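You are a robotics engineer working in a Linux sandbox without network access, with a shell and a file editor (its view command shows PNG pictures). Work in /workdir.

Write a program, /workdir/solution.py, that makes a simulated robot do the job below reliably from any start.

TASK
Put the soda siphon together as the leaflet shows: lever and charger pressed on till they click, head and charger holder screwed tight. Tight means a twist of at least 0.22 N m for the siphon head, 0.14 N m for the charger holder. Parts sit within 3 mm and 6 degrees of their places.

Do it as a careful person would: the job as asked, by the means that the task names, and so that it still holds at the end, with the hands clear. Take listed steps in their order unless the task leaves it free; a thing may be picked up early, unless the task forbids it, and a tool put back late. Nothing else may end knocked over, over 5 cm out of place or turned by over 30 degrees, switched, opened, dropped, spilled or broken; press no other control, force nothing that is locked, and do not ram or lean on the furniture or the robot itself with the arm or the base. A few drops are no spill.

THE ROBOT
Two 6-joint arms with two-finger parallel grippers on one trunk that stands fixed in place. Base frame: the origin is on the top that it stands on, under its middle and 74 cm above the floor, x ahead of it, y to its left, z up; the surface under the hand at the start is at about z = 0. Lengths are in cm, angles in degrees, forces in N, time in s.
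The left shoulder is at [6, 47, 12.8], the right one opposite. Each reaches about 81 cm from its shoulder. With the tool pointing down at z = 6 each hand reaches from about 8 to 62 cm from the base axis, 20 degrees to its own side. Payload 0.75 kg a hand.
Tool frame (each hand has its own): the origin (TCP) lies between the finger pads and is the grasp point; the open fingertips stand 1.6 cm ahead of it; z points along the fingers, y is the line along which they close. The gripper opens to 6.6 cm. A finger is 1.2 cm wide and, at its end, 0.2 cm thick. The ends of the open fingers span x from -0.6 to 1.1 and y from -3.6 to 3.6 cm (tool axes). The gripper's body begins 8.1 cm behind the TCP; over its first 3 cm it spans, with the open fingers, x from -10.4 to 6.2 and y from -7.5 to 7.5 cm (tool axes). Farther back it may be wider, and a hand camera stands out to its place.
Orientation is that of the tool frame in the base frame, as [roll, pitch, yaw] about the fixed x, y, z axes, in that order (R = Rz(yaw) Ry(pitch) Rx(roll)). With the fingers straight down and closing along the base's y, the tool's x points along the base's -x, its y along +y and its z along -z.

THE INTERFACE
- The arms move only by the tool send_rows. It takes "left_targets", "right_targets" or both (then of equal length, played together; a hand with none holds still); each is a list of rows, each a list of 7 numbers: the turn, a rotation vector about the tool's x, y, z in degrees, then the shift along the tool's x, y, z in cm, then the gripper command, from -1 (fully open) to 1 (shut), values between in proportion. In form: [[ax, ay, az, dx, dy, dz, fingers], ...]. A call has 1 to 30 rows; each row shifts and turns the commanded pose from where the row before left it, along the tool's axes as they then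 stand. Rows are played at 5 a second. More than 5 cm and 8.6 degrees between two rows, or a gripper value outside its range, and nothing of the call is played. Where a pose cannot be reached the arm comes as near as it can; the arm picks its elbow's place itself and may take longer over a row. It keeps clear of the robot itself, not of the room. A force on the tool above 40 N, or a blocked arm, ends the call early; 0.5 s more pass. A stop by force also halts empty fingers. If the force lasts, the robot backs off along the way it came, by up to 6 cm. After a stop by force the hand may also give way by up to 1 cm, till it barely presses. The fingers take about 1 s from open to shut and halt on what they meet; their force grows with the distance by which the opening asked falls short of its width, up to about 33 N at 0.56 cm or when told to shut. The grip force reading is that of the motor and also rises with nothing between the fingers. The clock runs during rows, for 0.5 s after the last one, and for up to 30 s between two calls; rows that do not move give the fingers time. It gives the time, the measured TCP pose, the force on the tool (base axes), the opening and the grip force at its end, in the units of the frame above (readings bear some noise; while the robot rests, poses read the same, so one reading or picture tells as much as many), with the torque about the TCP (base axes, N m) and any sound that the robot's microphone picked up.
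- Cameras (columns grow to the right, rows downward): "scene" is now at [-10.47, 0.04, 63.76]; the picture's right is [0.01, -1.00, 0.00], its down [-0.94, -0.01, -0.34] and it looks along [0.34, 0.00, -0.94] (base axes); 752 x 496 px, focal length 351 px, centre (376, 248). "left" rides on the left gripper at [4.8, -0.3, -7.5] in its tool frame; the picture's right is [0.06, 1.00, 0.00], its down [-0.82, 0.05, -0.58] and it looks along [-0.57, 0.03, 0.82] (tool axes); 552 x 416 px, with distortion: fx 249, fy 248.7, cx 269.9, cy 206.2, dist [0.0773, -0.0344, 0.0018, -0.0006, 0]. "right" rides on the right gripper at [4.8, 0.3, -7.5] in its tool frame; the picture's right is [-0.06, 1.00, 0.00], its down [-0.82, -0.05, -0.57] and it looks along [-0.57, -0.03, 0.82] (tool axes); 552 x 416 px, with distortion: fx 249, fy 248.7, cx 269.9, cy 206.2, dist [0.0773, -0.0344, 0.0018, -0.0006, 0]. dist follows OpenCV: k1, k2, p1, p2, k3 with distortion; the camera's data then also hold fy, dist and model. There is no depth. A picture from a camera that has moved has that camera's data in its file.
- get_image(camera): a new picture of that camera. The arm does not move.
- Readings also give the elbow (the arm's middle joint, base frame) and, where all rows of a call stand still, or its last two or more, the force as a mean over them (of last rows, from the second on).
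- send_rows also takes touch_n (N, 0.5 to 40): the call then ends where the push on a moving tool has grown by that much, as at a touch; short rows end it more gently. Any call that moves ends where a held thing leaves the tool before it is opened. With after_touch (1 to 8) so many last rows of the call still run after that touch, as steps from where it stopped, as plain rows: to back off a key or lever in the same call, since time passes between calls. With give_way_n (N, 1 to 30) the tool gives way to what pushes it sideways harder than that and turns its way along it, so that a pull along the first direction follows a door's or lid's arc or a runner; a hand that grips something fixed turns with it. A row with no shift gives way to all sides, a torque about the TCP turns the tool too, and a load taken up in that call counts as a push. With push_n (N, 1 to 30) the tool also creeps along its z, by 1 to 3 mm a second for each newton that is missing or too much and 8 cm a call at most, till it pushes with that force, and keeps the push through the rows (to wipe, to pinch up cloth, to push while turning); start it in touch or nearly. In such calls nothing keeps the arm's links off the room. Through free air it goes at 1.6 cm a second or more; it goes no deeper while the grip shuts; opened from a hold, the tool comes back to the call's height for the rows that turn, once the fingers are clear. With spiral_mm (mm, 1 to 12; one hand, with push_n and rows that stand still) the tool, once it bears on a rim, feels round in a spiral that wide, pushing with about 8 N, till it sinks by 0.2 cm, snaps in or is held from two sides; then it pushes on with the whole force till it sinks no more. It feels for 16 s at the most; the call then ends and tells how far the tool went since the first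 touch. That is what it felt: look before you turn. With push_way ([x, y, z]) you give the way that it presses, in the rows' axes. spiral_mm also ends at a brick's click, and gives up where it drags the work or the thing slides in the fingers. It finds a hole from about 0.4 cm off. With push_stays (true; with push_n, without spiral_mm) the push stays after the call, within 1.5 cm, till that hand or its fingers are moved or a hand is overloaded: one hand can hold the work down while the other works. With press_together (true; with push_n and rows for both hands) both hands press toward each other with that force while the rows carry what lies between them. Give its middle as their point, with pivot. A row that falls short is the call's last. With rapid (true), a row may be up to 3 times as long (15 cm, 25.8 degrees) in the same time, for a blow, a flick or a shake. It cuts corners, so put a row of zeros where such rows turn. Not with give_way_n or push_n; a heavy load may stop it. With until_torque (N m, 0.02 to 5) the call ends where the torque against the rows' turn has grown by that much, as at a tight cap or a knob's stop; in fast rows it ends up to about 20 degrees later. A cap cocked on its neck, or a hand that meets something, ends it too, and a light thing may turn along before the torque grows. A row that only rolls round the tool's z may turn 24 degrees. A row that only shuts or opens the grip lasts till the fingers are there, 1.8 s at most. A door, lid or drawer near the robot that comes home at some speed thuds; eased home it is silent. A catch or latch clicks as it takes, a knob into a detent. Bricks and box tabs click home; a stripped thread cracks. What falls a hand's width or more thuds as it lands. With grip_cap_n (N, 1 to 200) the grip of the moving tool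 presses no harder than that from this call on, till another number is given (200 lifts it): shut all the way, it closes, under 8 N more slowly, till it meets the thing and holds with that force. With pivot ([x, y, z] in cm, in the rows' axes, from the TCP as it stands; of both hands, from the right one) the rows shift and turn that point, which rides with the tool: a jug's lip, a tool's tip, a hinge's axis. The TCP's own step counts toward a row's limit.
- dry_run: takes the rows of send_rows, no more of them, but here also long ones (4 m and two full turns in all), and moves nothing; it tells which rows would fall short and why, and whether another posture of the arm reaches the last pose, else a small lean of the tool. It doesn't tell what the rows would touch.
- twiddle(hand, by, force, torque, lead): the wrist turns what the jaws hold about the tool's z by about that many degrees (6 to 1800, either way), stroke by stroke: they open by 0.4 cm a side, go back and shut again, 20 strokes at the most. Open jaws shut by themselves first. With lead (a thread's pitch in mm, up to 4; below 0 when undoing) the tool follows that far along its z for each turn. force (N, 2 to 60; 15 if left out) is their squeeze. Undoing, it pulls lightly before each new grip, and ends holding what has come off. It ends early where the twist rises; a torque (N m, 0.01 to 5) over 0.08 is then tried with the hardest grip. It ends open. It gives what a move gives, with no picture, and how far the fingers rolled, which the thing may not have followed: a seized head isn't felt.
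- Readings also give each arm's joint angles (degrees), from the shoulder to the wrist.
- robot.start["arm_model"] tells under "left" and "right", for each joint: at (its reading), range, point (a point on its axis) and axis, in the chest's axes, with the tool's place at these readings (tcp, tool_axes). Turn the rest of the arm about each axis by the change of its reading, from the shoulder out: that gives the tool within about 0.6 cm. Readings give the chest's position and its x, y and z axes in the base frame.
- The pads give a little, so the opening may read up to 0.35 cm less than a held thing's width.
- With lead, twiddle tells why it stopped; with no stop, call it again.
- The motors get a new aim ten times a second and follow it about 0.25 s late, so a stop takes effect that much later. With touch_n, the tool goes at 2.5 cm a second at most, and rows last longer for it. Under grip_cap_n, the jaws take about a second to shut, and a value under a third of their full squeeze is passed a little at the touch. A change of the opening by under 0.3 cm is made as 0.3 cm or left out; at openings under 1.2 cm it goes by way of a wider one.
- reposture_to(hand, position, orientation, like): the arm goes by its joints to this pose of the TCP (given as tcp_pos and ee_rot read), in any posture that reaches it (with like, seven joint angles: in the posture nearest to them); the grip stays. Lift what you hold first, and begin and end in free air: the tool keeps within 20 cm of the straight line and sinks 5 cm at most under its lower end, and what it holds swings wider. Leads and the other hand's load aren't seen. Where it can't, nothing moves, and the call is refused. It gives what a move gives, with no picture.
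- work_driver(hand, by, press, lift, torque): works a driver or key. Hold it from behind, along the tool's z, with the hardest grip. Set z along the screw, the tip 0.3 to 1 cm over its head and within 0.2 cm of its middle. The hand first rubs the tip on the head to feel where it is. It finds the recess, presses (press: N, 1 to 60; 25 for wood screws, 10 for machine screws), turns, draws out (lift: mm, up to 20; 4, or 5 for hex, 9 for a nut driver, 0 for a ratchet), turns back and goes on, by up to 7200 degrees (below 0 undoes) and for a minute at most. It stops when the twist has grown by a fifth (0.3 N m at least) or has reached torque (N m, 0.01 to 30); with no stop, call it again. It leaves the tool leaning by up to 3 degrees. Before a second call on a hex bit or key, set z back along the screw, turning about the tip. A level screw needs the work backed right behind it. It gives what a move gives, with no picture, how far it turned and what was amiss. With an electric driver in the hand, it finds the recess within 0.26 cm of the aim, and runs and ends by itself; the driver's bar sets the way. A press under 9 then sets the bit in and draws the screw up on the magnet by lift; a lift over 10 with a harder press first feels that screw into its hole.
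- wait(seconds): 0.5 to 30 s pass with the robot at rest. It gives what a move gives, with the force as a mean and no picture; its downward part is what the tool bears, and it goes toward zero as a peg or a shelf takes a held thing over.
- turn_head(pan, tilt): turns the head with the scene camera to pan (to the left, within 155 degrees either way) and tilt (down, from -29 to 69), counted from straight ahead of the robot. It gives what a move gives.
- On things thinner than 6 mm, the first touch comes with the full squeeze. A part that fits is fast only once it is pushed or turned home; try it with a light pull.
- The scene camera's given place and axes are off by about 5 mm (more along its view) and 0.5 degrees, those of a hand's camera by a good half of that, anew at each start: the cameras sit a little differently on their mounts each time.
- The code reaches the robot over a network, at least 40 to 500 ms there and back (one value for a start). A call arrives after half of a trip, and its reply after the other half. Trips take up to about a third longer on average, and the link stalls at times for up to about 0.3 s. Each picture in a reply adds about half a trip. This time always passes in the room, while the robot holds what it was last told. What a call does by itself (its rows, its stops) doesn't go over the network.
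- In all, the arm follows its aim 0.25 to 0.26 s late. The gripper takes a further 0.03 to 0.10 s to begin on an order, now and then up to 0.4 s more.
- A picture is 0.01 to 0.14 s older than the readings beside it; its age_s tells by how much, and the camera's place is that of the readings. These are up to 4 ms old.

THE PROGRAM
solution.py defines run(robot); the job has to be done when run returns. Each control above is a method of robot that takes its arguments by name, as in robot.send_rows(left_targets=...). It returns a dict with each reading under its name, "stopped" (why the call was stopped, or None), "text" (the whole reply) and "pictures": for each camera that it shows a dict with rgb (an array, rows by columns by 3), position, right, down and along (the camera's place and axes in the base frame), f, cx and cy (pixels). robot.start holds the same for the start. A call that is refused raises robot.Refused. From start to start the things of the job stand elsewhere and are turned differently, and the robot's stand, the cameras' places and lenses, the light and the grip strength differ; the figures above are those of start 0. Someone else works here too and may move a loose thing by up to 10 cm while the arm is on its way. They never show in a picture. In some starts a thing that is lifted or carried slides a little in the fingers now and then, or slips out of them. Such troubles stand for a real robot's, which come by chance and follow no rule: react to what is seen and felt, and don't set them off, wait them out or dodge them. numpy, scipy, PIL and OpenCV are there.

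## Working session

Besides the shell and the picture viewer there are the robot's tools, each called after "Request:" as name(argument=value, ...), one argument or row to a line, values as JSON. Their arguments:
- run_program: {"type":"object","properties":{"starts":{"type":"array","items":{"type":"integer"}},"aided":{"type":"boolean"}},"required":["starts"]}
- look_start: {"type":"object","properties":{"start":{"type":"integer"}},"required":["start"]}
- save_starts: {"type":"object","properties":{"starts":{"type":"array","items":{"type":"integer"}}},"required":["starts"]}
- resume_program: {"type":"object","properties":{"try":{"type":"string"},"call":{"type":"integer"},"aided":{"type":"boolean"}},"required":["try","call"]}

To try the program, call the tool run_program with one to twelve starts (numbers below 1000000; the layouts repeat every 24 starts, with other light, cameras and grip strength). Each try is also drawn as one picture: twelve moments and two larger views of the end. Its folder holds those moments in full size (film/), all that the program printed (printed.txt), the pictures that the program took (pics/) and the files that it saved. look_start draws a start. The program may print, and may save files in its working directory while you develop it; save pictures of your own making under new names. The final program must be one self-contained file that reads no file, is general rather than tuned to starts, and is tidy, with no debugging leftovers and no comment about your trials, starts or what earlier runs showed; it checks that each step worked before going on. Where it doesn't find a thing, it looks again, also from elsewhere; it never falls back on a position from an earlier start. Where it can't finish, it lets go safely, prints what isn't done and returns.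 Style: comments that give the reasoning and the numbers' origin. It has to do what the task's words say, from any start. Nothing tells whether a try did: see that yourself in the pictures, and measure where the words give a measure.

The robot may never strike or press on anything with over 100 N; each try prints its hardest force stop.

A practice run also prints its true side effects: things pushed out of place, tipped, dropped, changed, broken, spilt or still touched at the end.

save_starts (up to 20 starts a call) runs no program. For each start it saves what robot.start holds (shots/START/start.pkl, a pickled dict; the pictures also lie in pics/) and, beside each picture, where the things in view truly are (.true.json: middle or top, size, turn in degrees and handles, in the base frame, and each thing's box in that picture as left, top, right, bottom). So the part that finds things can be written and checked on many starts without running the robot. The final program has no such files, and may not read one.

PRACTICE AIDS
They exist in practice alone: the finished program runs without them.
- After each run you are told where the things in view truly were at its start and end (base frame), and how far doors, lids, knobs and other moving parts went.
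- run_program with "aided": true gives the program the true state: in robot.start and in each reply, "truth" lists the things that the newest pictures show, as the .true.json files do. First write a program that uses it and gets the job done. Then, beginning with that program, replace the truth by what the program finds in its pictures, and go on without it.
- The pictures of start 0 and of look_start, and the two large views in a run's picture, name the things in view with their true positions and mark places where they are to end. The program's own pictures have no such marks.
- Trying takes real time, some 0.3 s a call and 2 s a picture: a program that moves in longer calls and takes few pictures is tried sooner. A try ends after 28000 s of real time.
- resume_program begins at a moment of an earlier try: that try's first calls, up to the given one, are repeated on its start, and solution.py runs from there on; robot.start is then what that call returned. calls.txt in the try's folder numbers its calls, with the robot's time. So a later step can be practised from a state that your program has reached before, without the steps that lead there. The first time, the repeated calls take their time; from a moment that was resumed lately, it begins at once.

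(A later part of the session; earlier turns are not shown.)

```bash
cd /workdir; cat src/b_shape.py src/g_find.py src/i_grasp.py
```

```text
# ---------------------------------------------------------------- shapes

class Shape:
    """A surface made of skins, each a stack of rings with one paint for every band between two rings."""

    def __init__(self, *skins, grain=0.25):
        quads, paints, edges = [], [], []
        for rings, paint in skins:
            after = np.roll(rings, -1, axis=1)
            bands, sides = len(rings) - 1, rings.shape[1]
            face = len(paints) + np.arange(bands * sides).reshape(bands, sides)
            quads += list(np.stack([rings[:-1], after[:-1], after[1:], rings[1:]], 2).reshape(-1, 4, 3))
            paints += list(np.repeat(paint.split() * (bands if " " not in paint else 1), sides))
            edges += zip(rings[1:-1].reshape(-1, 3), after[1:-1].reshape(-1, 3), face[1:].ravel(), face[:-1].ravel())
            edges += zip(rings[:-1].reshape(-1, 3), rings[1:].reshape(-1, 3),
                         np.roll(face, 1, axis=1).ravel(), face.ravel())
        self.quads, self.paint = np.array(quads), np.array(paints)
        self.normals = unit(np.cross(self.quads[:, 2] - self.quads[:, 0], self.quads[:, 3] - self.quads[:, 1]))
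        # Every edge is cut into short pieces; each knows the faces to its left and to its right.
        a, b, left, right = map(np.array, zip(*edges))
        count = np.maximum(1, np.round(norm(b - a, axis=1) / grain)).astype(int)
        which = np.repeat(np.arange(len(a)), count)
        along = np.concatenate([(np.arange(n) + 0.5) / n for n in count])[:, None]
        self.mid = a[which] + along * (b - a)[which]
        self.run = ((b - a) / count[:, None])[which]
        self.left, self.right = left[which], right[which]
        corners = self.quads.reshape(-1, 3)
        self.centre = (corners.min(0) + corners.max(0)) / 2
        self.radius = norm(corners - self.centre, axis=1).max()

    def facing(self, eye):
        return ((eye - self.quads[:, 0]) * self.normals).sum(1) > 0

    def hides(self, eye, points, slack=0.12):
        """Which points lie behind this shape as seen from eye (all in the shape's own frame)."""
        front = self.facing(eye)
        quads, rays = self.quads[front] - eye, points - eye
        inside = np.ones((len(rays), len(quads)), bool)
        for k in range(4):
            inside &= rays @ np.cross(quads[:, k], quads[:, (k + 1) % 4]).T <= 1e-9
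        i, j = np.nonzero(inside)
        normals = self.normals[front][j]
        share = (quads[j, 0] * normals).sum(1) / np.minimum((rays[i] * normals).sum(1), -1e-9)
        hidden = np.zeros(len(rays), bool)
        hidden[i[(share > 0) & ((1 - share) * norm(rays[i], axis=1) > slack)]] = True
        return hidden

    def outline(self, eye):
        """The visible edge pieces: place, run, outward direction, paint inside and paint outside ("" if unknown)."""
        front = self.facing(eye)
        a, b = front[self.left], front[self.right]
        pick = np.nonzero((a != b) | (a & b & (self.paint[self.left] != self.paint[self.right])))[0]
        mid, a, b = self.mid[pick], a[pick], b[pick]
        run = self.run[pick] * np.where(a, 1, -1)[:, None]
        out = unit(np.cross(run, eye - mid))
        inner = self.paint[np.where(a, self.left[pick], self.right[pick])]
        outer = np.where(a & b, self.paint[self.right[pick]], "")
        seen = ~self.hides(eye, mid + 0.02 * out * (outer == "")[:, None])
        return mid[seen], run[seen], out[seen], inner[seen], outer[seen]


def lathe(profile, paint, at=(0, 0, 0), sides=32):
    """A skin of revolution; the profile (radius, height) runs from the bottom outward, up, and inward."""
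    r, z = np.array(profile, float).T[:, :, None]
    a = np.arange(sides) * 2 * np.pi / sides
    r = r * (1 + 0.33 * (np.pi / sides) ** 2)  # the polygon's mean radius is the circle's
    return np.stack([r * np.cos(a), r * np.sin(a), z + 0 * a], -1) + at, paint


def sweep(path, section, paint):
    """A skin with closed ends along a path in the y-z plane; section holds (along x, across) for its corners."""
    path = np.array(path, float)
    ways = unit(np.diff(path, axis=0))
    across = np.cross(unit(np.r_[ways[:1], ways[:-1] + ways[1:], ways[-1:]]), X)
    section = np.array(section, float)
    rings = path[:, None] + section[:, :1] * X + section[:, 1:] * across[:, None]
    return np.r_[rings[:1] * 0 + path[0], rings, rings[:1] * 0 + path[-1]], paint


def oblong(a, b):
    return np.array([(1, -1), (1, 1), (-1, 1), (-1, -1)]) * (a / 2, b / 2)


def box(size, foot, paint):
    return sweep([foot, np.add(foot, size[2] * Z)], oblong(*size[:2]), paint)


def slabs(sections, paint):
    """A skin along y with closed ends; each section holds y, the width, and the heights of its bottom and top."""
    rings = np.array([[(-w / 2, y, low), (-w / 2, y, high), (w / 2, y, high), (w / 2, y, low)] for y, w, low, high in sections])
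    ends = rings * 0 + rings.mean(1, keepdims=True)
    return np.r_[ends[:1], rings, ends[-1:]], paint


def hoop(radius, sides=12):
    a = np.arange(sides) * 2 * np.pi / sides
    return radius * np.c_[np.cos(a), np.sin(a)]


# The parts as measured in close pictures, each upright as it is in the finished siphon, origin under its axis.
# Faces painted "any" mirror their surroundings or lie in shade; their edges are not looked for.
SOCKET = 3.42
BOTTLE = [(0, 0), (3.1, 0), (3.1, 0.9), (3, 0.9), (3, 11), (2.93, 11.95), (2.49, 13), (1.41, 13.55), (1.41, 15.4),
          (1.13, 15.4), (1.13, 12), (0, 12)]
SHAPES = {
    "bottle": Shape(lathe(BOTTLE, "any black any any any any any any white any any"), grain=0.3),
    # The same by its glossy flank, which is less exact, but shows whatever has been put on the neck.
    "flank": Shape(lathe(BOTTLE, "any black any teal teal teal teal any any any any"), grain=0.4),
    "neck tube": Shape(lathe([(0.74, 0), (1.02, 0), (1.02, 4.6), (1.4, 4.6), (1.4, 4.8), (0.74, 4.8), (0.74, 0)],
                             "pale pale pale white white any")),
    "dip tube": Shape(lathe([(0, 0), (0.39, 0), (0.39, 13), (0.65, 13.75), (1.39, 13.75), (1.39, 13.95), (0.48, 13.95),
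                             (0.48, 15.3), (0, 15.3)], "pale pale grey grey grey grey grey grey"), grain=0.4),
    "gasket": Shape(lathe([(0.56, 0), (1.34, 0), (1.34, 0.8), (0.56, 0.8), (0.56, 0)], "red")),
    "head": Shape(lathe([(0, 0), (2.05, 0), (2.05, 2.4), (1.82, 4.3), (1, 4.5), (0, 4.6)], "any any any white white"),
                  lathe([(0, 2.6), (1.15, 2.6), (1.15, 3.6), (0.94, 3.6), (0.94, 4.67), (0.54, 4.67), (0.54, 3.6),
                         (0, 3.6)], "any any any gold gold any any", SOCKET * X, 24),
                  box((1, 1.5, 1), (2.2, 0, 2.6), "any"), box((0.78, 0.78, 1.1), (0, 0, 4.4), "any"),
                  sweep([(0, -1.7, 3.46), (0, -4.15, 3.39), (0, -5.47, 1.33)], hoop(0.53), "black")),
    "lever": Shape(slabs([(-0.78, 1.56, 0, 1.52), (-0.68, 1.56, 0, 1.63), (0.78, 1.56, 0, 1.63), (0.79, 1.56, 1.04, 1.63),
                          (1.2, 1.56, 1.04, 1.63), (1.3, 1.38, 1.18, 1.63), (5.16, 1.38, 0.07, 0.52), (5.28, 1.38, 0.45, 0.49)],
                         "black")),
    "charger": Shape(lathe([(0, 0), (0.42, 0), (0.42, 1.05), (0.88, 2.06), (0.88, 6.05), (0.64, 6.35), (0, 6.5)],
                           "gold", sides=24)),
    "holder": Shape(lathe([(0, 6), (1, 6), (1, 0), (1.31, 0), (1.35, 6.45), (1.14, 7), (0, 7)],
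                          "black black black black black any", sides=24)),
    "block": Shape(box((19, 7, 3), (0, 0, 0), "any any birch"), grain=0.5),
    "leaflet": Shape(sweep([(0, 0, 0.1), (0, 15, 26.2)], oblong(42, 0.3), "paper"), grain=1.5),
}


# ---------------------------------------------------------------- finding parts

def ring(radius, z, x=0.0):
    return [(x + a, b, z) for a, b in hoop(radius, 4)]


def rod(a, b, count=4):
    return list(np.linspace(a, b, count))


# Points of each part that show the same paint from whichever side it is seen.
MARKS = {
    "bottle": {"teal": ring(1.5, 3) + ring(1.5, 7) + ring(2, 12)},
    "block": {"birch": [(x, y, 3) for x in (-8.5, -3, 3, 8.5) for y in (-2.6, 2.6)]},
    "dip tube": {"grey": ring(0.8, 13.9), "pale": rod((0, 0, 5), (0, 0, 11))},
    "head": {"gold": ring(0.75, 4.6, SOCKET), "white": ring(1, 4.5), "black": [(0, -3, 3.45), (0, -4.2, 3.3), (0, -5, 2.1)]},
    "holder": {"black": ring(0.8, 0.8) + ring(0.8, 3.5) + ring(0.8, 6.2)},
    "charger": {"gold": rod((0, 0, 0.4), (0, 0, 1.5), 2) + ring(0.5, 3) + ring(0.5, 5.8)},
    "lever": {"black": ring(0.5, 0.8) + rod((0.4, 1.5, 1.35), (0.4, 4.8, 0.4), 3) + rod((-0.4, 1.5, 1.35), (-0.4, 4.8, 0.4), 3)},
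    "neck tube": {"white": ring(1.1, 4.8), "pale": ring(0.6, 0.8) + ring(0.6, 2.5)},
    "gasket": {"red": ring(1, 0.6)},
}
ROUND = ("bottle", "flank", "neck tube", "dip tube", "gasket", "charger", "holder")


def resting(name, *turned):
    """The part's pose when it lies on the table, so turned, with its middle over the origin."""
    R = rot(turned or (0, 0, 0))
    return pose(-(R @ SHAPES[name].centre) * (1, 1, 0) - (SHAPES[name].quads @ R[2]).min() * Z, R)


# How each part may lie: first as it is laid out, then as it may end up after a fall.
RESTS = {name: [resting(name)] for name in MARKS}
RESTS["dip tube"] = [pose(0.6 * Z), resting("dip tube", 0, 85.8, 0)]
RESTS["neck tube"] += [resting("neck tube", 0, 85.3, 0), resting("neck tube", 0, 180, 0)]
RESTS["charger"] = [resting("charger", 0, 90, 0)]
RESTS["holder"] = [resting("holder", 0, 90, 0), resting("holder"), resting("holder", 0, 180, 0)]


GRID = np.mgrid[-30:46:0.6, -54:54:0.6, 0:1].transpose(1, 2, 3, 0)[:, :, 0]


def agreement(views, paint, height):
    """A map of the table: the mean amount of this paint at this height, over the views that see the spot."""
    points, total, count = GRID.reshape(-1, 3) + height * Z, 0, 0.3
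    for view in views:
        if round(height) not in view.maps:
            view.maps[round(height)] = view.sees(points)
        seen = view.maps[round(height)]
        total, count = total + seen * view.amount(paint, view.project(points)), count + seen
    return (total / count).reshape(GRID.shape[:2])


def search(name, rest, views, things):
    """Likely poses of the part on the table: where the views agree on its paint, then where on all its marks."""
    marks = [(paint, apply(rest, np.array(points, float)), 1 / len(MARKS[name])) for paint, points in MARKS[name].items()]
    paint, anchor = marks[0][0], marks[0][1].mean(0)
    around = np.c_[hoop(1.3, 12).clip(-1, 1) * (np.ptp(apply(rest, HULL[name]), axis=0)[:2] / 2 + 1), [anchor[2]] * 12]
    marks.append((paint, around, -1))
    grid = GRID + anchor[2] * Z
    taken = distance(STAND + [s for thing in things.items() if thing[0] not in (name, "block") for s in placed(*thing)], grid)
    votes, size = agreement(views, paint, anchor[2]), 3 if name in ("block", "bottle") else 1
    votes = cv2.GaussianBlur(votes, (0, 0), size) - cv2.GaussianBlur(votes, (0, 0), 4 * size)
    votes *= ramp(cv2.GaussianBlur(agreement(views, "wood", 0), (0, 0), 9), 0.15, 0.4) * (taken > 0.9)
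    peaks = np.argwhere((votes == cv2.dilate(votes, np.ones((7, 7)))) & (votes > 0.05))
    turns = np.arange(0, 360, 360 if name in ROUND and abs(rest[2, 2]) > 0.9 else 10)
    shifts = np.mgrid[-1:1:13j, -1:1:13j, 0:1].reshape(3, -1).T * np.clip(np.ptp(marks[0][1][:, :2]) / 2, 1.2, 4)
    found = []
    for peak in peaks[np.argsort(-votes[tuple(peaks.T)])][:10]:
        spot = grid[tuple(peak)]
        T = pose((spot + shifts)[:, None], spin(Z, turns * 1.0)) @ pose(-anchor)
        near = [view for view in views if view.sees(spot[None])[0]]
        merit = sum(weight * view.amount(paint, view.project(apply(T, points))).mean(-1)
                    for view in near for paint, points, weight in marks) / (len(near) + 0.3)
        if near:
            # The marks hardly tell a part's two ends apart, so the best of the opposite turns is tried too.
            first = merit.max(0).argmax()
            for k in {first, np.where(abs(wrap(turns - turns[first])) > 120, merit.max(0), -1).argmax()}:
                found.append((merit[:, k].max(), T[merit[:, k].argmax(), k] @ rest))
    return [T for merit, T in sorted(found, key=lambda pair: -pair[0])[:5] if merit > 0.2]


def nearest(name, T, views):
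    """The six closest of the views that show the part at this pose."""
    points = apply(T, HULL[name])
    return sorted((view for view in views if view.sees(points).mean() > 0.15),
                  key=lambda view: norm(view.eye - points.mean(0)))[:6]


def on_table(name, T, views, things, shift=0.5):
    """Fit a part that is known to be level, as it is on the table or on the bottle."""
    yaw = 6 if name not in ROUND or abs(T[2, 2]) < 0.9 else 0.01
    others = [thing for thing in things.items() if thing[0] != name]
    return fit(SHAPES[name], T, nearest(name, T, views), (shift, shift, 0.1, 0.01, 0.01, yaw), others,
               pose(apply(T, SHAPES[name].centre)))


def end_for_end(T, views, things):
    """The holder's pose turned end for end, its share, and how strongly the views speak for it (above 0: more than for
    T). The closed end is rounded and ribbed; the ribs run on past the middle, so the stripes there are that end's."""
    (T, share), (other, rival) = (on_table("holder", P, views, things, 0.2) for P in (T, T @ pose(7 * Z, rot(180 * X))))
    around, z = np.meshgrid(np.radians(np.arange(0, 360, 7.5)), np.r_[1.7:2.4:6j, 3.2:3.8:6j, 4.6:5.3:6j])
    normals = np.stack([np.cos(around), np.sin(around), 0 * z], -1)
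    points, unlike = apply(T, 1.33 * normals + z[..., None] * Z), np.full(2, 1e-9)
    for view in views:
        facing = (normals @ T[:3, :3].T * unit(view.eye - points)).sum(-1) > 0.6
        seen = (facing & view.sees(points.reshape(-1, 3)).reshape(z.shape)).all(0)
        grey = np.log(sample(view.rgb, view.project(points)).mean(-1) + 10).reshape(3, 6, -1).mean(1)
        stripes = np.roll(grey, 1, 1) - np.roll(grey, -1, 1)
        unlike += (abs(stripes[::2] - stripes[1]) * seen).sum(1) / norm(view.eye - T[:3, 3]) ** 2
    return other, rival, 10 * (rival - share) + np.log(unlike[1] / unlike[0])   # each term is about 1 in a clear case


def find(name, views, things):
    best = None, 0.0
    for rest in RESTS[name]:
        for T in search(name, rest, views, things):
            T, share = on_table(name, T, views, things)
            if share > best[1] and distance(STAND, apply(T, HULL[name])).min() > -0.5:
                best = T, share
        if best[1] > 0.45:
            break
    if name == "holder" and best[1]:
        T, share, odds = end_for_end(best[0], views, things)
        best = (T, share) if odds > 0 else best
    return best


# ---------------------------------------------------------------- steps and grasps

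# The leaflet's steps in their order: the part that each one goes on, and its seat in that part's frame. Then, as
# heights above the seat: where the two first meet, where the part is let go, and the most at which it counts as put on.
Step = namedtuple("Step", "base seat entry rest most")
STEPS = {
    "neck tube": Step("bottle", (0, 0, 10.8), 4.6, 0.65, 1.1),
    "dip tube": Step("neck tube", (0, 0, -8.95), 13.75, 0.15, 0.55),
    "gasket": Step("dip tube", (0, 0, 13.95), 1.35, 0.2, 0.75),
    "head": Step("gasket", (0, 0, -1.6), 2.4, 0.72, 1.05),
    "lever": Step("head", (0, 0, 4.63), 0.87, 0.15, 0.5),
    "charger": Step("head", (SOCKET, 0, 3.6), 1.25, 0.6, 0.95),
    "holder": Step("charger", (0, 0, 0.25), 6.25, 0.7, 1.4),
}
ORDER = ["table", "block", "bottle", *STEPS]

# Where the pads take each part and along which line they close (in its frame; None: any line across its axis), how
# far the tips reach past that point, the lowest they may go, the width there, and the squeeze (N). The tubes and the
# gasket are light and may give, so they are held gently. The head is held a little away from socket and spout.
Grip = namedtuple("Grip", "point across depth floor width force")
GRIPS = {
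    "bottle": Grip((0, 0, 14.5), None, 0.7, 13.6, 2.95, 200),
    "neck tube": Grip((0, 0, 4.7), None, 0.5, 0, 2.8, 25),
    "dip tube": Grip((0, 0, 14.7), None, 0.8, 13.95, 0.96, 20),
    "gasket": Grip((0, 0, 0.45), None, 0.5, 0, 2.68, 8),
    "head": Grip((-0.14, 0.14, 2.2), unit(X + Y), 0.4, 0, 4.1, 200),
    "lever": Grip((0, 0, 0.8), X, 0.8, 0, 1.57, 200),
    "charger": Grip((0, 0, 3.5), None, 0.8, 0, 1.76, 200),
    "holder": Grip((0, 0, 4.6), None, 0.9, 0, 2.68, 200),
}
# To bring a part out of a tight spot, it may also be taken by its stem, its handle or an end.
SPARE = {
    "head": [Grip((0, 0, 5.1), across, 0.4, 4.6, 0.8, 200) for across in (X, Y)],
    "lever": [Grip((0, y, 1.79 - 0.29 * y), X, 0.5, 0, 1.38, 200) for y in (2.3, 3.8)],
    "charger": [GRIPS["charger"]._replace(point=(0, 0, z)) for z in (2.6, 5.4)],
    "holder": [GRIPS["holder"]._replace(point=(0, 0, z)) for z in (1.5, 5.8)],
}
SLACK = 1.2   # the fingers come to a part this much wider than it is; it is found to within 0.2
BACK = 5.5    # from this far back along the fingers, the hand camera has a good view of what is to be taken


def holds(arm, width):
    """Whether the fingers are shut on something of this width; the pads give a little."""
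    return abs(arm.width - width + 0.12) < 0.4


def spins(T, step=15):
    return T[..., None, :, :] @ pose(R=spin(Z, np.arange(0.0, 360, step)))


def seat_of(name, things):
    return things[STEPS[name].base] @ pose(STEPS[name].seat)


def on_seat(name, things):
    """Where the part may go, and from how high it comes down. Only the lever has a right way round."""
    return spins(seat_of(name, things), 360 if name == "lever" else 15), STEPS[name].entry + 2.5


def laid_out(name, spots, step=15):
    """The part's poses at these spots of the table, turned all ways."""
    return spins(pose(spots), step) @ RESTS[name][0]


def grasps(name, T, grip, askew=(0,), phase=0):
    """Tool poses that take the part at T, at all tilts, and a cost for each. The fingers close level and square to the
    part, or off both by the angles in askew. Each phase gives angles between those of the others."""
    across = np.cross(Z, T[:3, 2]) if grip.across is None else T[:3, :3] @ grip.across
    ways = np.arange(0.382 * phase % 1 * 15, 360, 15) if norm(across) < 0.7 else heading(across) + np.array([90, -90])
    tilts = np.arange(0.618 * phase % 1 * 7.5 - 60, 61, 7.5)
    azimuth, tilt, skew, slant = np.reshape(np.meshgrid(ways, tilts, askew, askew), (4, -1))
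    point, floor = apply(T, np.array(grip.point)), T[2, 3] + grip.floor if T[2, 2] > 0.7 else 0
    dip = 0.5 * abs(np.sin(np.radians(tilt))) + (grip.width + SLACK) / 2 * abs(np.sin(np.radians(slant)))
    depth = np.minimum(grip.depth, (point[2] - floor - 0.13 - dip) / np.cos(np.radians(tilt)))   # for the lowest corner
    tools = pose(point, spin(Z, azimuth + skew) @ spin(X, slant) @ aimed(0, tilt))
    tools = tools @ pose((depth - TIP)[:, None] * Z - PAD_X * X)
    keep = depth > 0.08
    if grip is GRIPS["head"]:   # the hand may lean away from socket and spout, but not over them
        keep &= (tools[:, :3, 2] @ T[:3, :3] @ (Y - X) < 0.01) & (skew == 0) & (slant == 0)
    return tools[keep], ((tilt / 30) ** 2 + (abs(skew) + abs(slant)) / 15)[keep]


def liking(name, loads):
    """For putting a part on: a cost for the tool's lean against its axis (positive: camera underneath). Charger and
    holder lie, so they are taken crosswise, with the camera above once they are upright."""
    lean = np.degrees(np.arctan2(-loads[:, 0, 2], -loads[:, 2, 2]))
    cost = (wrap(lean + 70 * (name in ("charger", "holder"))) / (15 if name == "lever" else 25)) ** 2
    if name in ("neck tube", "dip tube", "charger", "holder"):
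        cost += 6 * (abs(lean + 33) < 18)   # the camera would look along the part, and not see its end
    return cost + 6 * (name == "dip tube") * (abs(lean - 3) > 9)   # its end would be behind its flange or out of the picture


def squared(grip, load):
    """The part's pose in the tool's frame once the pads have centred and squared it. A round part's turn about its own
    axis is all one, so its y is taken along the fingers' closing."""
    if grip.across is None:
        load = load @ turn((heading(load[1, :3]) - 90) * Z)
    across, point = load[:3, :3] @ (Y if grip.across is None else grip.across), apply(load, np.array(grip.point))
    return pose(point * (1, 0, 1), rot(np.degrees(np.cross(across, Y)) * np.sign(across[1]))) @ pose(-point) @ load


def postures(arm, ways, things, least=0.25, **options):
    """For each way (a few tool poses on a straight line): the joint angles at its start and a cost, which is
    infinite unless all of it is in reach and free. Cheap means: much room, and the joints far from their ends."""
    starts, costs = np.zeros((len(ways), 6)), np.full(len(ways), np.inf)
    for bend in (1, -1):
        q = arm.joints(ways, bend)
        k = np.nonzero(in_range(q).all(1) & (np.ptp(q, axis=1).max(1) < 60))[0]
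        if len(k):
            q = q[k]
            batches = np.array_split(q.reshape(-1, 6), len(k) // 50 + 1)
            room = np.concatenate([arm.clearance(batch, things, **options) for batch in batches]).reshape(len(k), -1).min(1)
            strain = (2 * ramp(q[..., 2], 58, 28) + 2 * ramp(abs(q[..., 4]), 45, 18) + ramp(q[..., 4], 105, 120)
                      + abs(q[..., 3]) / 150 + ramp(abs(q[..., 5]), 120, 170))
            snagged = 4 * ramp(norm(q[:, -1:] - arm.snags, axis=2), 30, 5).sum(1)
            cost = 1 / np.clip(room, 0.05, 3) + strain.max(1) + 0.5 * (bend < 0) + snagged
            better = (room > least) & (cost < costs[k])
            starts[k[better]], costs[k[better]] = q[better, 0], cost[better]
    return starts, costs


def from_behind(tools, back=BACK):
    return tools[:, None] @ pose(np.outer((-back, -back / 2, 0), Z))


def from_above(tools, high, low=0.0):
    return pose(np.outer((high, (high + low) / 2, low), Z)) @ tools[:, None]


def without(things, *names):
    return {name: T for name, T in things.items() if name not in names}


def best_apart(points, merit, count, apart):
    """The best of the points, no two of them closer than apart."""
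    chosen = []
    for point in points[np.argsort(-merit)]:
        if len(chosen) < count and all(norm(point - other) > apart for other in chosen):
            chosen.append(point)
    return chosen
```

```bash
cd /workdir; cat src/j_cell.py
```

```text
# ---------------------------------------------------------------- the workplace

# Where the left hand looks from at the start (the right one mirrors it): x, y, z, azimuth, tilt, roll. The poses turn
# every joint, for the calibration, and their pictures cover the table on that side.
SURVEY = ((17, 9, 23, 60, 0, 0), (-6, 24, 23, 0, 0, 0), (8, 24, 25, -15, 35, 0), (12, 28, 24, 0, 0, 0),
          (19, 9, 23, -40, 0, 0), (15, 15, 24, -110, 30, -60), (-6, 20, 23, -90, 0, 0), (9, 20, 24, -135, 0, 0),
          (0, 24, 25, -110, 40, 120), (16, 13, 26, -60, 45, 180), (22, 30, 24, 175, 0, 0), (22, 26, 24, -90, 0, 0))
TALLEST = 16.5   # of the loose parts: the dip tube in its block
SURE = 0.3       # a part counts as seen when this share of its outline lies on edges; the right pose gives 0.5 to 0.9


class Cell:
    """The two arms, the cameras, and what is known of the things on the table."""

    def __init__(self, robot):
        self.robot, self.sounds = robot, []
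        self.arms = left, right = Arm(robot, "left", self.sounds), Arm(robot, "right", self.sounds)
        left.other, right.other = right, left
        self.things, self.wood, self.head_error = {}, {}, np.zeros(6)
        self.fitted, self.fast = [], set()   # the parts that are on the bottle, and those of them made fast
        self.missing = {}                    # things to look for, each with its last pose if it has one
        self.steadying = None                # the arm that holds the bottle still
        self.arranged, self.attempts = False, 0

    def free_arms(self):
        return [arm for arm in self.arms if not arm.load and arm is not self.steadying]

    def look(self, arm=None):
        """A new view from this arm's camera, or from the head's."""
        camera = arm.hand if arm else "scene"
        view = View(self.robot.get_image(camera=camera)["pictures"][camera], self.arms, arm)
        view.wood = self.wood.get(camera)
        view.camera = view.camera if arm else nudge(view.given, self.head_error)
        return view

    def park(self, arm, **options):
        side = SIDE[arm.hand]
        q = arm.joints(pose((27, 44 * side, 29), aimed(-20 * side, 0)), 1)
        if abs(q - arm.q).max() > 5:
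            arm.travel(q, self.things, **options)

    def get_clear(self, arm, way, far):
        """Straight along way by about far, or as much as brings the hand and what it holds into the clear."""
        lengths = np.arange(1.0, 17)
        q = arm.joints(pose(lengths[:, None] * way) @ arm.tool)
        room = np.where(((q > LOW) & (q < HIGH)).all(1), arm.clearance(np.nan_to_num(q), self.things), -99).clip(max=1.4)
        open_ = np.logical_and.accumulate(room > np.maximum.accumulate(room) - 0.5)   # not past anything else
        arm.slide(pose(lengths[(room - 0.05 * abs(lengths - far))[open_].argmax()] * way) @ arm.tool, pace=0.9)

    def let_go(self):
        """Free the hand that holds the bottle still."""
        arm, self.steadying = self.steadying, None
        if arm:
            arm.grip(OPEN)
            self.get_clear(arm, -arm.tool[:3, 2], 6)
            self.park(arm)

    def tour(self, arm):
        side, views, arm.opening = SIDE[arm.hand], [], OPEN
        for x, y, z, azimuth, tilt, roll in SURVEY:
            q = arm.joints(pose((x, side * y, z), aimed(side * azimuth, tilt, side * roll)), 1)
            if in_range(q) and arm.clearance(q[None], self.things, floor=TALLEST)[0] > 2:
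                arm.travel(q, self.things, floor=TALLEST)
                views.append(self.look(arm))
        self.park(arm, floor=TALLEST)
        return views

    def survey(self):
        """Look the table over with all three cameras, calibrate them, and find the things."""
        self.robot.turn_head(pan=0, tilt=69)
        scene = self.look()
        scene.wood = self.wood["scene"] = np.median(scene.table_colours(), 0)
        self.things["leaflet"], share = find_leaflet(scene)
        self.park(self.arms[1], floor=TALLEST)
        views = []
        for arm in self.arms:
            own = self.tour(arm)
            self.wood[arm.hand] = np.median(np.concatenate([view.table_colours() for view in own]), 0)
            for view in own:
                view.wood = self.wood[arm.hand]
            arm.true_mount = true_mount(own)
            views += own
        views.append(self.look())
        calibration = Calibration(self.arms, views)
        for name in MARKS:
            self.relocate(name, views)
        calibration.ground(self.things)
        self.head_error = calibration.head
        self.things["leaflet"], share = find_leaflet(views[-1])
        for name in MARKS:
            if not (name in self.things and self.sighted(name, views) or self.relocate(name, views)):
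                self.missing[name] = self.things.pop(name, None)
        # The table is where there is wood, or where a thing stands on it.
        stood = distance([s for thing in without(self.things, "leaflet").items() for s in placed(*thing)], GRID + Z) < 2
        self.table = cv2.blur(np.maximum(ramp(agreement(views, "wood", 0), 0.1, 0.4), stood), (17, 17)) > 0.8

    def mark(self, name):
        """The part by which a thing is recognised: the bottle's neck is hidden by whatever has been put on it."""
        return (["bottle"] + self.fitted)[:5][-1] if name == "bottle" else name

    def update(self, name, T):
        """Take note of a part's pose. The bottle and the parts on it move as one."""
        siphon = ["bottle"] + self.fitted
        if name in siphon and name in self.things:
            old = self.things[name]
            step = pose(T[:3, 3] * (1, 1, 0), rot(gap(old, T)[5] * Z)) @ pose(-old[:3, 3] * (1, 1, 0))
            self.things.update({part: step @ self.things[part] for part in siphon})
        self.things[name] = T
        for part in self.fitted:
            self.things.setdefault(part, seat_of(part, self.things))

    def sighted(self, name, views, shift=0.4):
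        """Whether the thing is seen about where it is thought to be; if so, its pose is made more exact."""
        part = self.mark(name)
        T, share = on_table(part, self.things[part], views, self.things, shift)
        note("sighted", part, share, gap(self.things[part], T))
        show(views[-1], part, T, list(without(self.things, part).items()), len(views) < 5)
        if share > SURE:
            self.update(part, T)
        return share > SURE

    def confirm(self, name, views, shift=0.4):
        if not self.sighted(name, views, shift):
            self.missing[name] = self.things[name]
            raise Setback(f"the {name} is not where it was")

    def seated(self, name, last, views):
        """Whether the part, last known at that pose, is seen to rest on its seat; if so, it counts as put on."""
        step, seat = STEPS[name], seat_of(name, self.things)
        seat = pose(seat[:3, 3], rot(heading(last[:3, 0]) * Z)) if name == "head" else seat
        T, share = fit(SHAPES[name], pose(0.6 * step.rest * Z) @ seat, nearest(name, seat, views),
                       (0.12, 0.12, 0.25, 2, 2, 0.01 if name in ROUND else 5), list(without(self.things, name).items()))
        off = gap(seat, T)
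        note("seated", name, share, off)
        show(views[-1], name, T, list(without(self.things, name).items()))
        if share > SURE and off[2] < step.most and norm(off[3:5]) < 10:
            self.things[name] = nudge(seat, off * (0, 0, 1, 0, 0, 1))
            self.fitted.append(name)
        return name in self.fitted

    def lose(self, name):
        self.fitted.remove(name)
        self.missing[name] = self.things[name]

    def relocate(self, name, views):
        """Search the whole of these views for a thing on the table. Look-alikes reach a share of 0.3."""
        T, share = find(name, views, self.things)
        note("find", name, share, T is not None and T[:3, 3], T is not None and T[:3, 2])
        if share > 0.4:
            self.update(name, T)
        return share > 0.4

    def turned(self, head, views):
        """The head's pose at the turn that fits best. Its dome is round and fits at any, so all have to be tried."""
        others = without(self.things, *list(STEPS)[3:])
        fits = [on_table("head", head @ turn(yaw * Z), views, others, 0.2) for yaw in range(0, 360, 15)]
        note("turned", np.array([share for T, share in fits]))
        return fits[np.argmax([share + 0.05 * (k == 0) for k, (T, share) in enumerate(fits)])][0]

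    def retrace(self, views):
        """Search these views for the bottle's flank. Half of that mirrors the table, so half the share will do."""
        loose, old = without(self.things, "bottle", *self.fitted, *self.missing), self.things["bottle"]
        for T in search("bottle", RESTS["bottle"][0], views, loose)[:2]:
            T, share = on_table("flank", T, views, loose, 0.8)
            note("retrace", share, gap(old, T)[:3])
            if share > SURE / 2:
                self.update("bottle", nudge(old, gap(old, T) * (1, 1, 0, 0, 0, 0)))
                self.arranged &= norm(gap(old, T)[:2]) < 1
                if "head" in self.fitted:
                    self.update("head", self.turned(self.things["head"], views))
                return True
        return False

    def by_seat(self, name):
        """Whether this missing part is the next to go on, and was last known close to its seat."""
        last, due = self.missing[name], [name] == list(STEPS)[len(self.fitted):][:1]
        return due and last is not None and "bottle" in self.things and norm((last - self.things["bottle"])[:2, 3]) < 7

    def recognise(self, name, views):
        """Whether the missing thing is somewhere in these views."""
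        top = self.mark(name)
        if top != name:
            if not self.retrace(views):
                return False
            if not self.sighted(name, views) and top not in self.fast and len(self.missing) == 1:
                self.lose(top)   # the bottle is there, but not what was put on it last
            return True
        if self.by_seat(name) and self.retrace(views):   # it may be on its seat after all, and the bottle have shifted
            last = pose(seat_of(name, self.things)[:3, 3] + 0.5 * Z, rot(heading(self.missing[name][:3, 0]) * Z))
            if self.seated(name, self.turned(last, views) if name == "head" else last, views):
                return True
        return self.relocate(name, views)

    def look_round(self, spot):
        """Views of this spot from three sides."""
        arm = min(self.free_arms(), key=lambda arm: norm(spot - shoulder(arm.hand)))
        views, arm.opening = [], OPEN
        azimuth, tilt, far = np.mgrid[0:360:20, 0:41:20, 23:33:9].reshape(3, -1)
        tools = pose(spot, aimed(azimuth, tilt)) @ pose(2.5 * X - far[:, None] * Z)
        starts, costs = postures(arm, tools[:, None], self.things, 2, floor=TALLEST)
        for third in np.split(np.arange(len(tools)), 3):
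            k = third[(costs + tilt / 20 + far / 10)[third].argmin()]
            if costs[k] < np.inf:
                arm.travel(starts[k], self.things, floor=TALLEST)
                views.append(self.look(arm))
        self.park(arm, floor=TALLEST)
        return views

    def seek(self, name):
        """Look for a thing: first round its last place, then over the whole table."""
        last, views = self.missing[name], []
        for everywhere in (False, True):
            if everywhere or not self.free_arms():
                self.let_go()
            if everywhere:
                views += [view for arm in self.free_arms() for view in self.tour(arm)]
            elif last is not None:
                views += self.look_round(last[:3, 3] * (1, 1, 0) + 8 * Z * (name == "bottle" or self.by_seat(name)))
            views.append(self.look())
            if self.recognise(name, views):
                del self.missing[name]
                self.arranged &= name != "bottle"
                return
        raise Setback(f"the {name} is nowhere to be seen")

    def review(self):
        """See from the head's camera whether all things are still in their places, and look for those that are not."""
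        view = self.look()
        for name in without(self.things, "leaflet", *self.fitted, *["bottle"] * bool(self.steadying)):
            part = self.mark(name)
            T, others = self.things[part], list(without(self.things, part).items())
            if view.outline(SHAPES[part], T, others)[3].sum() > 35:
                share = fit(SHAPES[part], T, [view], (0.25, 0.25, 0.1, 0.01, 0.01, 2), others)[1]
                note("   review", part, share)
                if share < 0.4 * SURE:
                    self.missing[name] = self.things[name]
        for name in MARKS:
            if name in self.missing:
                self.seek(name)

    def free_spots(self, name):
        """Spots of the table where the part would stand free, and how much room it would have there."""
        spots = GRID[::2, ::2][self.table[::2, ::2]]
        others = without(self.things, name, *self.fitted)
        room = distance(STAND + [s for thing in others.items() for s in placed(*thing)], spots + 0.7 * Z)
        room -= norm(apply(RESTS[name][0], HULL[name])[:, :2], axis=1).max()
        return spots[room > 1.5], room[room > 1.5]
```

```bash
cd /workdir; cat src/e_arm.py
```

```text
# ---------------------------------------------------------------- arms

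OPEN = 6.6
PACE = np.array([0.2, 0.2, 0.15, 0.13, 0.13, 0.13])   # about how many rows a degree of each joint takes
COMPLIANCE = np.array([0.44, 0.43, 0.26, 0.6, 0.6, 4.0])   # degrees that a command leads for 1 N m read, as measured
LOADED = 0.62   # beyond its friction, a joint needs only this share of that lead

# What makes an arm's true pose differ from its reading, and the spread of each: zero of the six joints, shift and turn
# of the camera about the fingertips, give of the joints under the arm's weight, shift and tilt of the shoulder.
ZERO, MOUNT, GIVE, FOOT = (slice(k, k + 6) for k in range(0, 24, 6))
SPREAD = np.r_[1, 0.5, 0.5, 3, 2, 3, [0.03] * 3, [0.3] * 3, 0.01, 0.05, 0.1, 0.4, 0.4, 0.01, [0.2] * 3, 0.4, 0.4, 0.01]


class Setback(Exception):
    """A step did not go as planned, and may be tried again."""


def eased(count):
    t = np.arange(1, count + 1) / count
    return t - 0.6 * np.sin(2 * np.pi * t) / (2 * np.pi)


def between(a, b, t):
    """Joint angles on the way from a to b. Where the wrist stretches, its two rolls share an axis and the arm
    could not tell them apart, so they stand still there."""
    fine = np.linspace(0, 1, 60)
    free = np.cumsum(abs(a[4] + fine * (b[4] - a[4])) > 12) + 1e-6 * fine
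    roll = np.interp(t, fine, (free - free[0]) / (free[-1] - free[0]))
    return a + np.stack([t, t, t, roll, t, roll], -1) * (b - a)


def in_range(q):
    """Clear of the joints' limits, of the stretched elbow and of the stretched wrist."""
    inside = (q > LOW + (5, 5, 26, 8, 4, 6)) & (q < HIGH - (5, 4, 8, 8, 6, 6))
    return inside.all(-1) & (abs(q[..., 4]) > 18)


def shortened(way, more, reach):
    """The shortest free way through the corners of this one, the middles of its legs, and more postures. A corner costs
    two rows, and legs are checked only as needed."""
    middles = np.array([between(a, b, 0.5) for a, b in zip(way, way[1:])])
    nodes, last = list(np.r_[way, middles[in_range(middles)], more]), len(way) - 1
    cost, good = norm((np.array(nodes)[:, None] - nodes) * PACE, axis=2) + 2, {(k, k + 1) for k in range(last)}
    while True:
        before, way = dijkstra(cost.T, indices=last, return_predecessors=True)[1], [0]
        while way[-1] != last:
            way.append(before[way[-1]])
        for i, j in zip(way, way[1:]):
            if (i, j) not in good and reach(nodes[i], nodes[j]) is not nodes[j]:
                cost[i, j] = 0
                break
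            good.add((i, j))
        else:
            return np.array(nodes)[way]


class Arm:
    """Joint angles are always as read; poses are always true, as far as the calibration knows."""

    def __init__(self, robot, hand, sounds):
        self.robot, self.hand, self.sounds, self.other = robot, hand, sounds, None
        self.errors = np.zeros(24)
        self.opening = OPEN
        self.load = self.grasp = None   # the held part's name and its pose in the tool's frame, and by which grip it is held
        self.read(robot.start)
        # The camera's pose in the tool's frame: as it is given, and as the fingertips in its pictures show it.
        self.mount = self.true_mount = inv(forward(self.q, hand)) @ given_pose(robot.start["pictures"][hand])
        self.glimpses = []             # the views of that part since it last moved in the fingers, and its pose then
        self.snags = np.zeros((0, 6))  # postures that the arm was held up on its way to
        self.met = None                # the tool's pose at which the last creep first touched something
        self.resume()
        self.random = np.random.default_rng(0)

    # ---- where it is

    def read(self, reply):
        axes = Rotation.from_euler("xyz", reply[self.hand + "_ee_rot"], degrees=True).as_matrix()
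        self.q = refine(np.delete(reply[self.hand + "_joint angles"], 2),
                        pose(reply[self.hand + "_tcp_pos"], axes), self.hand)
        self.reply, self.width = reply, reply[self.hand + "_gripper_width"]

    def foot(self):
        place = pose(shoulder(self.hand))
        return nudge(place, self.errors[FOOT]) @ inv(place)

    def links(self, q):
        q = q + self.errors[ZERO]
        return self.foot() @ chain(q + self.errors[GIVE] * gravity(q, self.hand), self.hand)

    def camera(self, q):
        return self.links(q)[..., 6, :, :] @ nudge(TIPS, self.errors[MOUNT]) @ inv(TIPS) @ self.true_mount

    @property
    def tool(self):
        return self.links(self.q)[6]

    def joints(self, T, bend=None):
        q = backward(inv(self.foot()) @ T, self.hand, np.sign(self.q[4]) if bend is None else bend)
        return q - self.errors[GIVE] * gravity(q, self.hand) - self.errors[ZERO]

    def spheres(self, q=None):
        """The arm without its fingers, as balls in the base frame."""
        links = self.links(self.q if q is None else q)
        return np.concatenate([np.c_[apply(links[k], b[:, :3]), b[:, 3]]
                               for k, b in ((6, HAND), (2, FOREARM), (1, UPPER_ARM))])

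    def finger_spheres(self):
        local = finger_balls(self.width)
        return np.c_[apply(self.tool, local[:, :3]), local[:, 3]][local[:, 3] > 0.3]

    def clearance(self, q, things, opening=None, load=(), near=(), floor=0.0):
        """Room around the arm at joint angles q (n, 6). The load, which is the held part unless given, is meant to
        come close to the things named in near; it and the fingers may do so with the table if that is named."""
        links = self.links(q)
        fingers = finger_balls(max(self.width, self.opening) if opening is None else opening)
        rigid = np.r_[fingers, HAND]
        centres, as_read = (np.concatenate([apply(T[:, k], b[:, :3]) for k, b in ((6, rigid), (2, FOREARM), (1, UPPER_ARM))], 1)
                            for T in (links, chain(q, self.hand)))
        radii = np.r_[rigid[:, 3], FOREARM[:, 3], UPPER_ARM[:, 3]]
        a, b, c = len(fingers), len(rigid), len(rigid) + len(FOREARM)
        low = 2.0 * ("table" in near)
        others = np.r_[self.other.spheres(), self.other.finger_spheres()]

        def apart(p, r, p2, r2):
            square = (p ** 2).sum(-1)[..., None] + (p2 ** 2).sum(-1)[..., None, :] - 2 * p @ np.swapaxes(p2, -1, -2)
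            return (np.sqrt(np.maximum(square, 0)) - r2).min(-1) - r

        room = [distance([s for thing in things.items() for s in placed(*thing)], centres) - radii,
                centres[:, :c, 2] - floor + low * (np.arange(c) < a) - radii[:c],
                np.minimum(distance(STAND[:3], centres[:, :c]), distance(SHELL, as_read[:, :c]) + 0.6) - radii[:c],
                apart(centres, radii, others[:, :3], others[:, 3]),
                apart(centres[:, :b], radii[:b], centres[:, c:], radii[c:]) + 0.5,
                apart(centres[:, a:b - 3], radii[a:b - 3], centres[:, b:c], radii[b:c]) + 2.5]
        load = self.load if load == () else load
        if load:
            points = apply(links[:, 6] @ load[1], HULL[load[0]])
            solids = STAND + [s for thing in things.items() if thing[0] not in near for s in placed(*thing)]
            room += [distance(solids, points) - 0.1, points[..., 2] - floor + low,
                     apart(points, 0, others[:, :3], others[:, 3]), apart(points, 0, centres[:, c:], radii[c:])]
            if load[0] == "bottle":   # it is carried upright: a lean of 25 degrees counts as touching
                room.append(50 * ((links[:, 6] @ load[1])[:, 2, 2:3] - 0.906))
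        return np.concatenate(room, 1).min(1)

    # ---- how it moves

    def lag(self, q, slack=0):
        """How far each joint's command must lie beyond q: by its sag under the arm's weight, and by the share slack
        (-1 to 1) of its friction's dead band. Both were measured by moving the joints to and fro."""
        load = gravity(q, self.hand)
        sag = (0, -0.2, 0.1, 0, -0.05, 0) - load * (0, 0.177, 0.11, 0.8, 0.43, 0)
        return sag + slack * ((0.12, 0.47, 0.4, 0.08, 0.19, 0.17) + abs(load) * (0, 0.098, 0, 0, 0, 0))

    def effort(self):
        """The torque that each joint's motor works against, friction and all. The force is given for the wrist."""
        axes, links = lever_arms(self.q, self.hand)
        force = self.reply.get(self.hand + "_mean force", self.reply[self.hand + "_force"])
        return np.cross(axes, links[4, :3, 3] - links[:6, :3, 3]) @ force / 100 + axes @ self.reply[self.hand + "_torque"]

    def strain(self):
        """That effort as a lead of the command, and the most that friction alone accounts for."""
        return (0, 0.3, 0, 0, 0, 0) - COMPLIANCE * self.effort(), self.lag(self.q, 1) - self.lag(self.q)

    def felt_aim(self):
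        """The arm does not tell its command, but the motors' effort shows how far off that lies."""
        lead, band = self.strain()
        return self.q + self.lag(self.q) + LOADED * lead + (1 - LOADED) * np.clip(lead, -1.3 * band, 1.3 * band)

    def resume(self):
        """Take the command from the present reading alone; readings counts those that it is known from."""
        self.aim, self.readings = self.felt_aim(), 1

    def bearing(self, way):
        """With how many N the tool pushes along way at least: what shoulder or elbow do beyond their friction."""
        levers, (lead, band) = way @ np.degrees(jacobian(self.q, self.hand)[:3]) / 100, self.strain()
        return ((lead * np.sign(levers) - band) / COMPLIANCE / np.maximum(abs(levers), 0.2))[1:3].max()

    def rows(self, aims, longest=(8.5, 4.9)):
        out = []
        for a, b in zip([self.aim] + list(aims), aims):
            for count in range(1, 30):
                T = forward(np.linspace(a, b, count + 1), self.hand)
                steps = inv(T[:-1]) @ T[1:]
                rows = np.c_[rotvec(steps[:, :3, :3]), steps[:, :3, 3], [1 - 2 * self.opening / OPEN] * count]
                if norm(rows[:, :3], axis=1).max() < longest[0] and norm(rows[:, 3:6], axis=1).max() < longest[1]:
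                    break
            out += rows.tolist()
        return out

    def play(self, aims, hold=2, free=False, **options):
        """Send the arm through these commands, and give it hold rows to come to rest. In free air (free), the
        running mean that tells where its command lies gets one more value. A stop begins that mean anew, and so does a
        stall, which shows as a command more than 1.3 cm off the felt one (otherwise they agree within 1 cm)."""
        rows = self.rows(list(aims) + [aims[-1]] * hold)
        self.aim = aims[-1]
        for k in range(0, len(rows), 30):
            reply = self.robot.send_rows(**{self.hand + "_targets": rows[k:k + 30]}, **options)
            self.read(reply)
            self.other.read(reply)
            self.sounds += re.findall("snap|pop", reply.get("heard") or "")
            if reply["stopped"]:
                self.resume()
                if "torque" not in reply["stopped"]:
                    raise Setback(f"the {self.hand} arm was stopped: {reply['stopped']}")
                return
        if hold and norm(gap(*forward(np.array([self.aim, self.felt_aim()]), self.hand))[:3]) > 1.3:
            note("STALL", self.q)
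            self.resume()
        elif free:
            self.readings = min(self.readings + 1, 5)
            self.aim = self.aim + (self.felt_aim() - self.aim) / self.readings

    def follow(self, path, **options):
        """Move through these joint angles, a row each, with the commands led by the joints' lag."""
        aims, last, sag = [], self.q, self.lag(self.q)
        slack = np.clip((self.aim - last - sag) / (self.lag(last, 1) - sag), -1, 1)
        for q in path:
            slack, last = np.clip(slack + (q - last) / 0.15, -1, 1), q
            aims.append(q + self.lag(q, slack))
        self.play(aims, **options)

    def pushing(self, force):
        """The command at which the tool pushes with this force (N, base axes) where it now is."""
        lead = LOADED * COMPLIANCE * (force @ np.degrees(jacobian(self.q, self.hand)[:3])) / 100
        return self.q + lead + self.lag(self.q, np.clip(lead / 0.2, -1, 1))

    def push(self, force, rows=1, **options):
        self.play(np.linspace(self.aim, self.pushing(force), rows + 1)[1:], **options)

    def slide(self, *poses, pace=1.2, **options):
        """On straight lines through these poses, by about pace (cm) a row."""
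        path = [self.q]
        for a, b in zip((self.tool,) + poses, poses):
            step = gap(a, b)
            t = eased(int(max(norm(step[:3]) / pace, norm(step[3:]) / 5)) + 1)[:, None]
            path += list(self.joints(pose(a[:3, 3] + t * step[:3], rot(t * step[3:]) @ a[:3, :3])))
        if not ((path > LOW) & (path < HIGH)).all() or abs(np.diff(path, axis=0)).max() > 25:
            raise Setback(f"the {self.hand} arm cannot reach along that line")
        self.follow(path[1:], **options)

    def creep(self, T, way, point=(0, 0, 0), step=0.25, force=4.0):
        """Go on along way, in which the arm has just moved, until this point of the tool is where it is at pose T, or
        something holds it back with this force; tell how far is left. The command's turn is coarse (some 0.4 degrees), so
        only its place is changed, by small steps, each of which also takes back what the last one strayed."""
        point, behind, self.met = np.array(point, float), 0.0, None
        miss = apply(T, point) - apply(self.tool, point)
        while miss @ way > 0.07 and behind < np.interp(self.bearing(way) - force, (-0.01, 0, 3, 8, 9), (2, 0.3, 0.05, 0.05, 0)):
            ahead = min(miss @ way, step)
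            shift = ahead * way + np.clip(0.8 * (miss - (miss @ way) * way), -0.2, 0.2)
            # The base joint moves the tool sideways alone, so its dead band has to be crossed on purpose.
            swing = jacobian(self.q, self.hand)[:3, 0]
            turn_ = shift @ swing / (swing @ swing)
            if abs(turn_) > 0.04:
                shift += swing * np.clip(0.1 * np.sign(turn_) - (self.aim - self.q)[0], *sorted((0, 0.2 * np.sign(turn_))))
            self.play([backward(pose(shift) @ forward(self.aim, self.hand), self.hand, np.sign(self.aim[4]))])
            before, miss = miss, apply(T, point) - apply(self.tool, point)
            behind = max(0.0, behind + max(ahead, 0.15) - (before - miss) @ way - 0.08)
            if self.met is None and self.bearing(way) > 2:
                self.met = self.tool
            note("   creep", miss, behind, gap(self.tool, T)[3:], self.bearing(way))
        if behind >= 2:
            self.resume()   # held up with nothing felt: the controller has not taken those steps
        return miss @ way

    def reaches(self, T, within, **options):
        """Creep along the fingers to the pose T, and tell whether it came this close; if not, T is shunned from now on."""
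        arrived = self.creep(T, self.tool[:3, 2], **options) < within
        if self.bearing(self.tool[:3, 2]) > 4:   # fingers that bear on the table would jam as they shut
            self.push(0 * Z)
        self.snags = self.snags if arrived else np.r_[self.snags, [self.joints(T)]]
        return arrived

    def approach(self, T, way, last=0.5, **options):
        """Along way to the pose T: quickly, then the last stretch (cm) with care."""
        self.slide(pose(-last * way) @ T, pace=0.8)
        return self.creep(T, way, **options)

    def route(self, goal, things, margin=2.0, **options):
        """Corners of a free way to the goal. From each end a tree of free legs grows toward postures above or behind that
        end, then toward ever wilder random ones, until the two meet."""
        ends = np.array([self.q, goal])
        least = self.clearance(ends, things, **options)

        def reach(a, b):
            """b, if the way there is free; else a posture a little short of what is in the way."""
            q = between(a, b, np.linspace(0, 1, int(2.5 * norm((b - a) * PACE)) + 3))
            # Near its two ends the way may be as tight as the ends themselves.
            allowed = (least - 0.15 + 0.5 * np.maximum(norm((q[:, None] - ends) * PACE, axis=2) - 0.5, 0)).min(1)
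            free = self.clearance(q, things, **options) > np.minimum(allowed, margin)
            return b if free.all() else q[int(0.75 * free.argmin())]

        def grow(tree, target):
            way = tree[norm(([way[-1] for way in tree] - target) * PACE, axis=1).argmin()]
            q = reach(way[-1], target)
            if q is target or in_range(q) and abs(q - way[-1]).max() > 2:
                tree.append(way + [q])
            return tree[-1][-1] is q

        if reach(self.q, goal) is goal:
            return ends
        up, back = np.array([(4, 0), (0, 5), (5, 5), (10, 0), (12, 5), (18, 0), (20, 8)]).T[:, :, None]
        near = np.stack([self.joints(pose(up * Z) @ self.links(q)[6] @ pose(-back * Z), np.sign(q[4])) for q in ends], 1)
        near, trees = near.reshape(-1, 6), ([[self.q]], [[goal]])
        for k in range(3000):
            own, other = trees[k % 2], trees[1 - k % 2]
            wide = np.array([25, 25, 30, 30, 35, 50]) * min(0.5 + k / 100, 1.6) * self.random.random()
            target = near[k] if k < len(near) else own[self.random.integers(len(own))][-1] + wide * self.random.normal(size=6)
            if in_range(target) and grow(own, target) and grow(other, own[-1][-1]) and other[-1][-1] is own[-1][-1]:
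                return shortened(np.array(trees[0][-1] + trees[1][-1][-2::-1]), near[in_range(near)], reach)
        raise Setback(f"the {self.hand} arm finds no free way")

    def travel(self, goal, things, **options):
        corners, path = self.route(goal, things, **options), []
        for a, b in zip(corners, corners[1:]):
            T = forward(between(a, b, np.linspace(0, 1, 21)), self.hand)
            steps = inv(T[:-1]) @ T[1:]
            count = 20 * max(norm(steps[:, :3, 3], axis=1).max() / 2.8, norm(rotvec(steps[:, :3, :3]), axis=1).max() / 5.3)
            path += [*between(a, b, eased(int(count) + 2)), b]
        self.follow(path, free=True)

    def grip(self, opening, **options):
        self.opening = opening
        self.play([self.aim], hold=3, **options)
```

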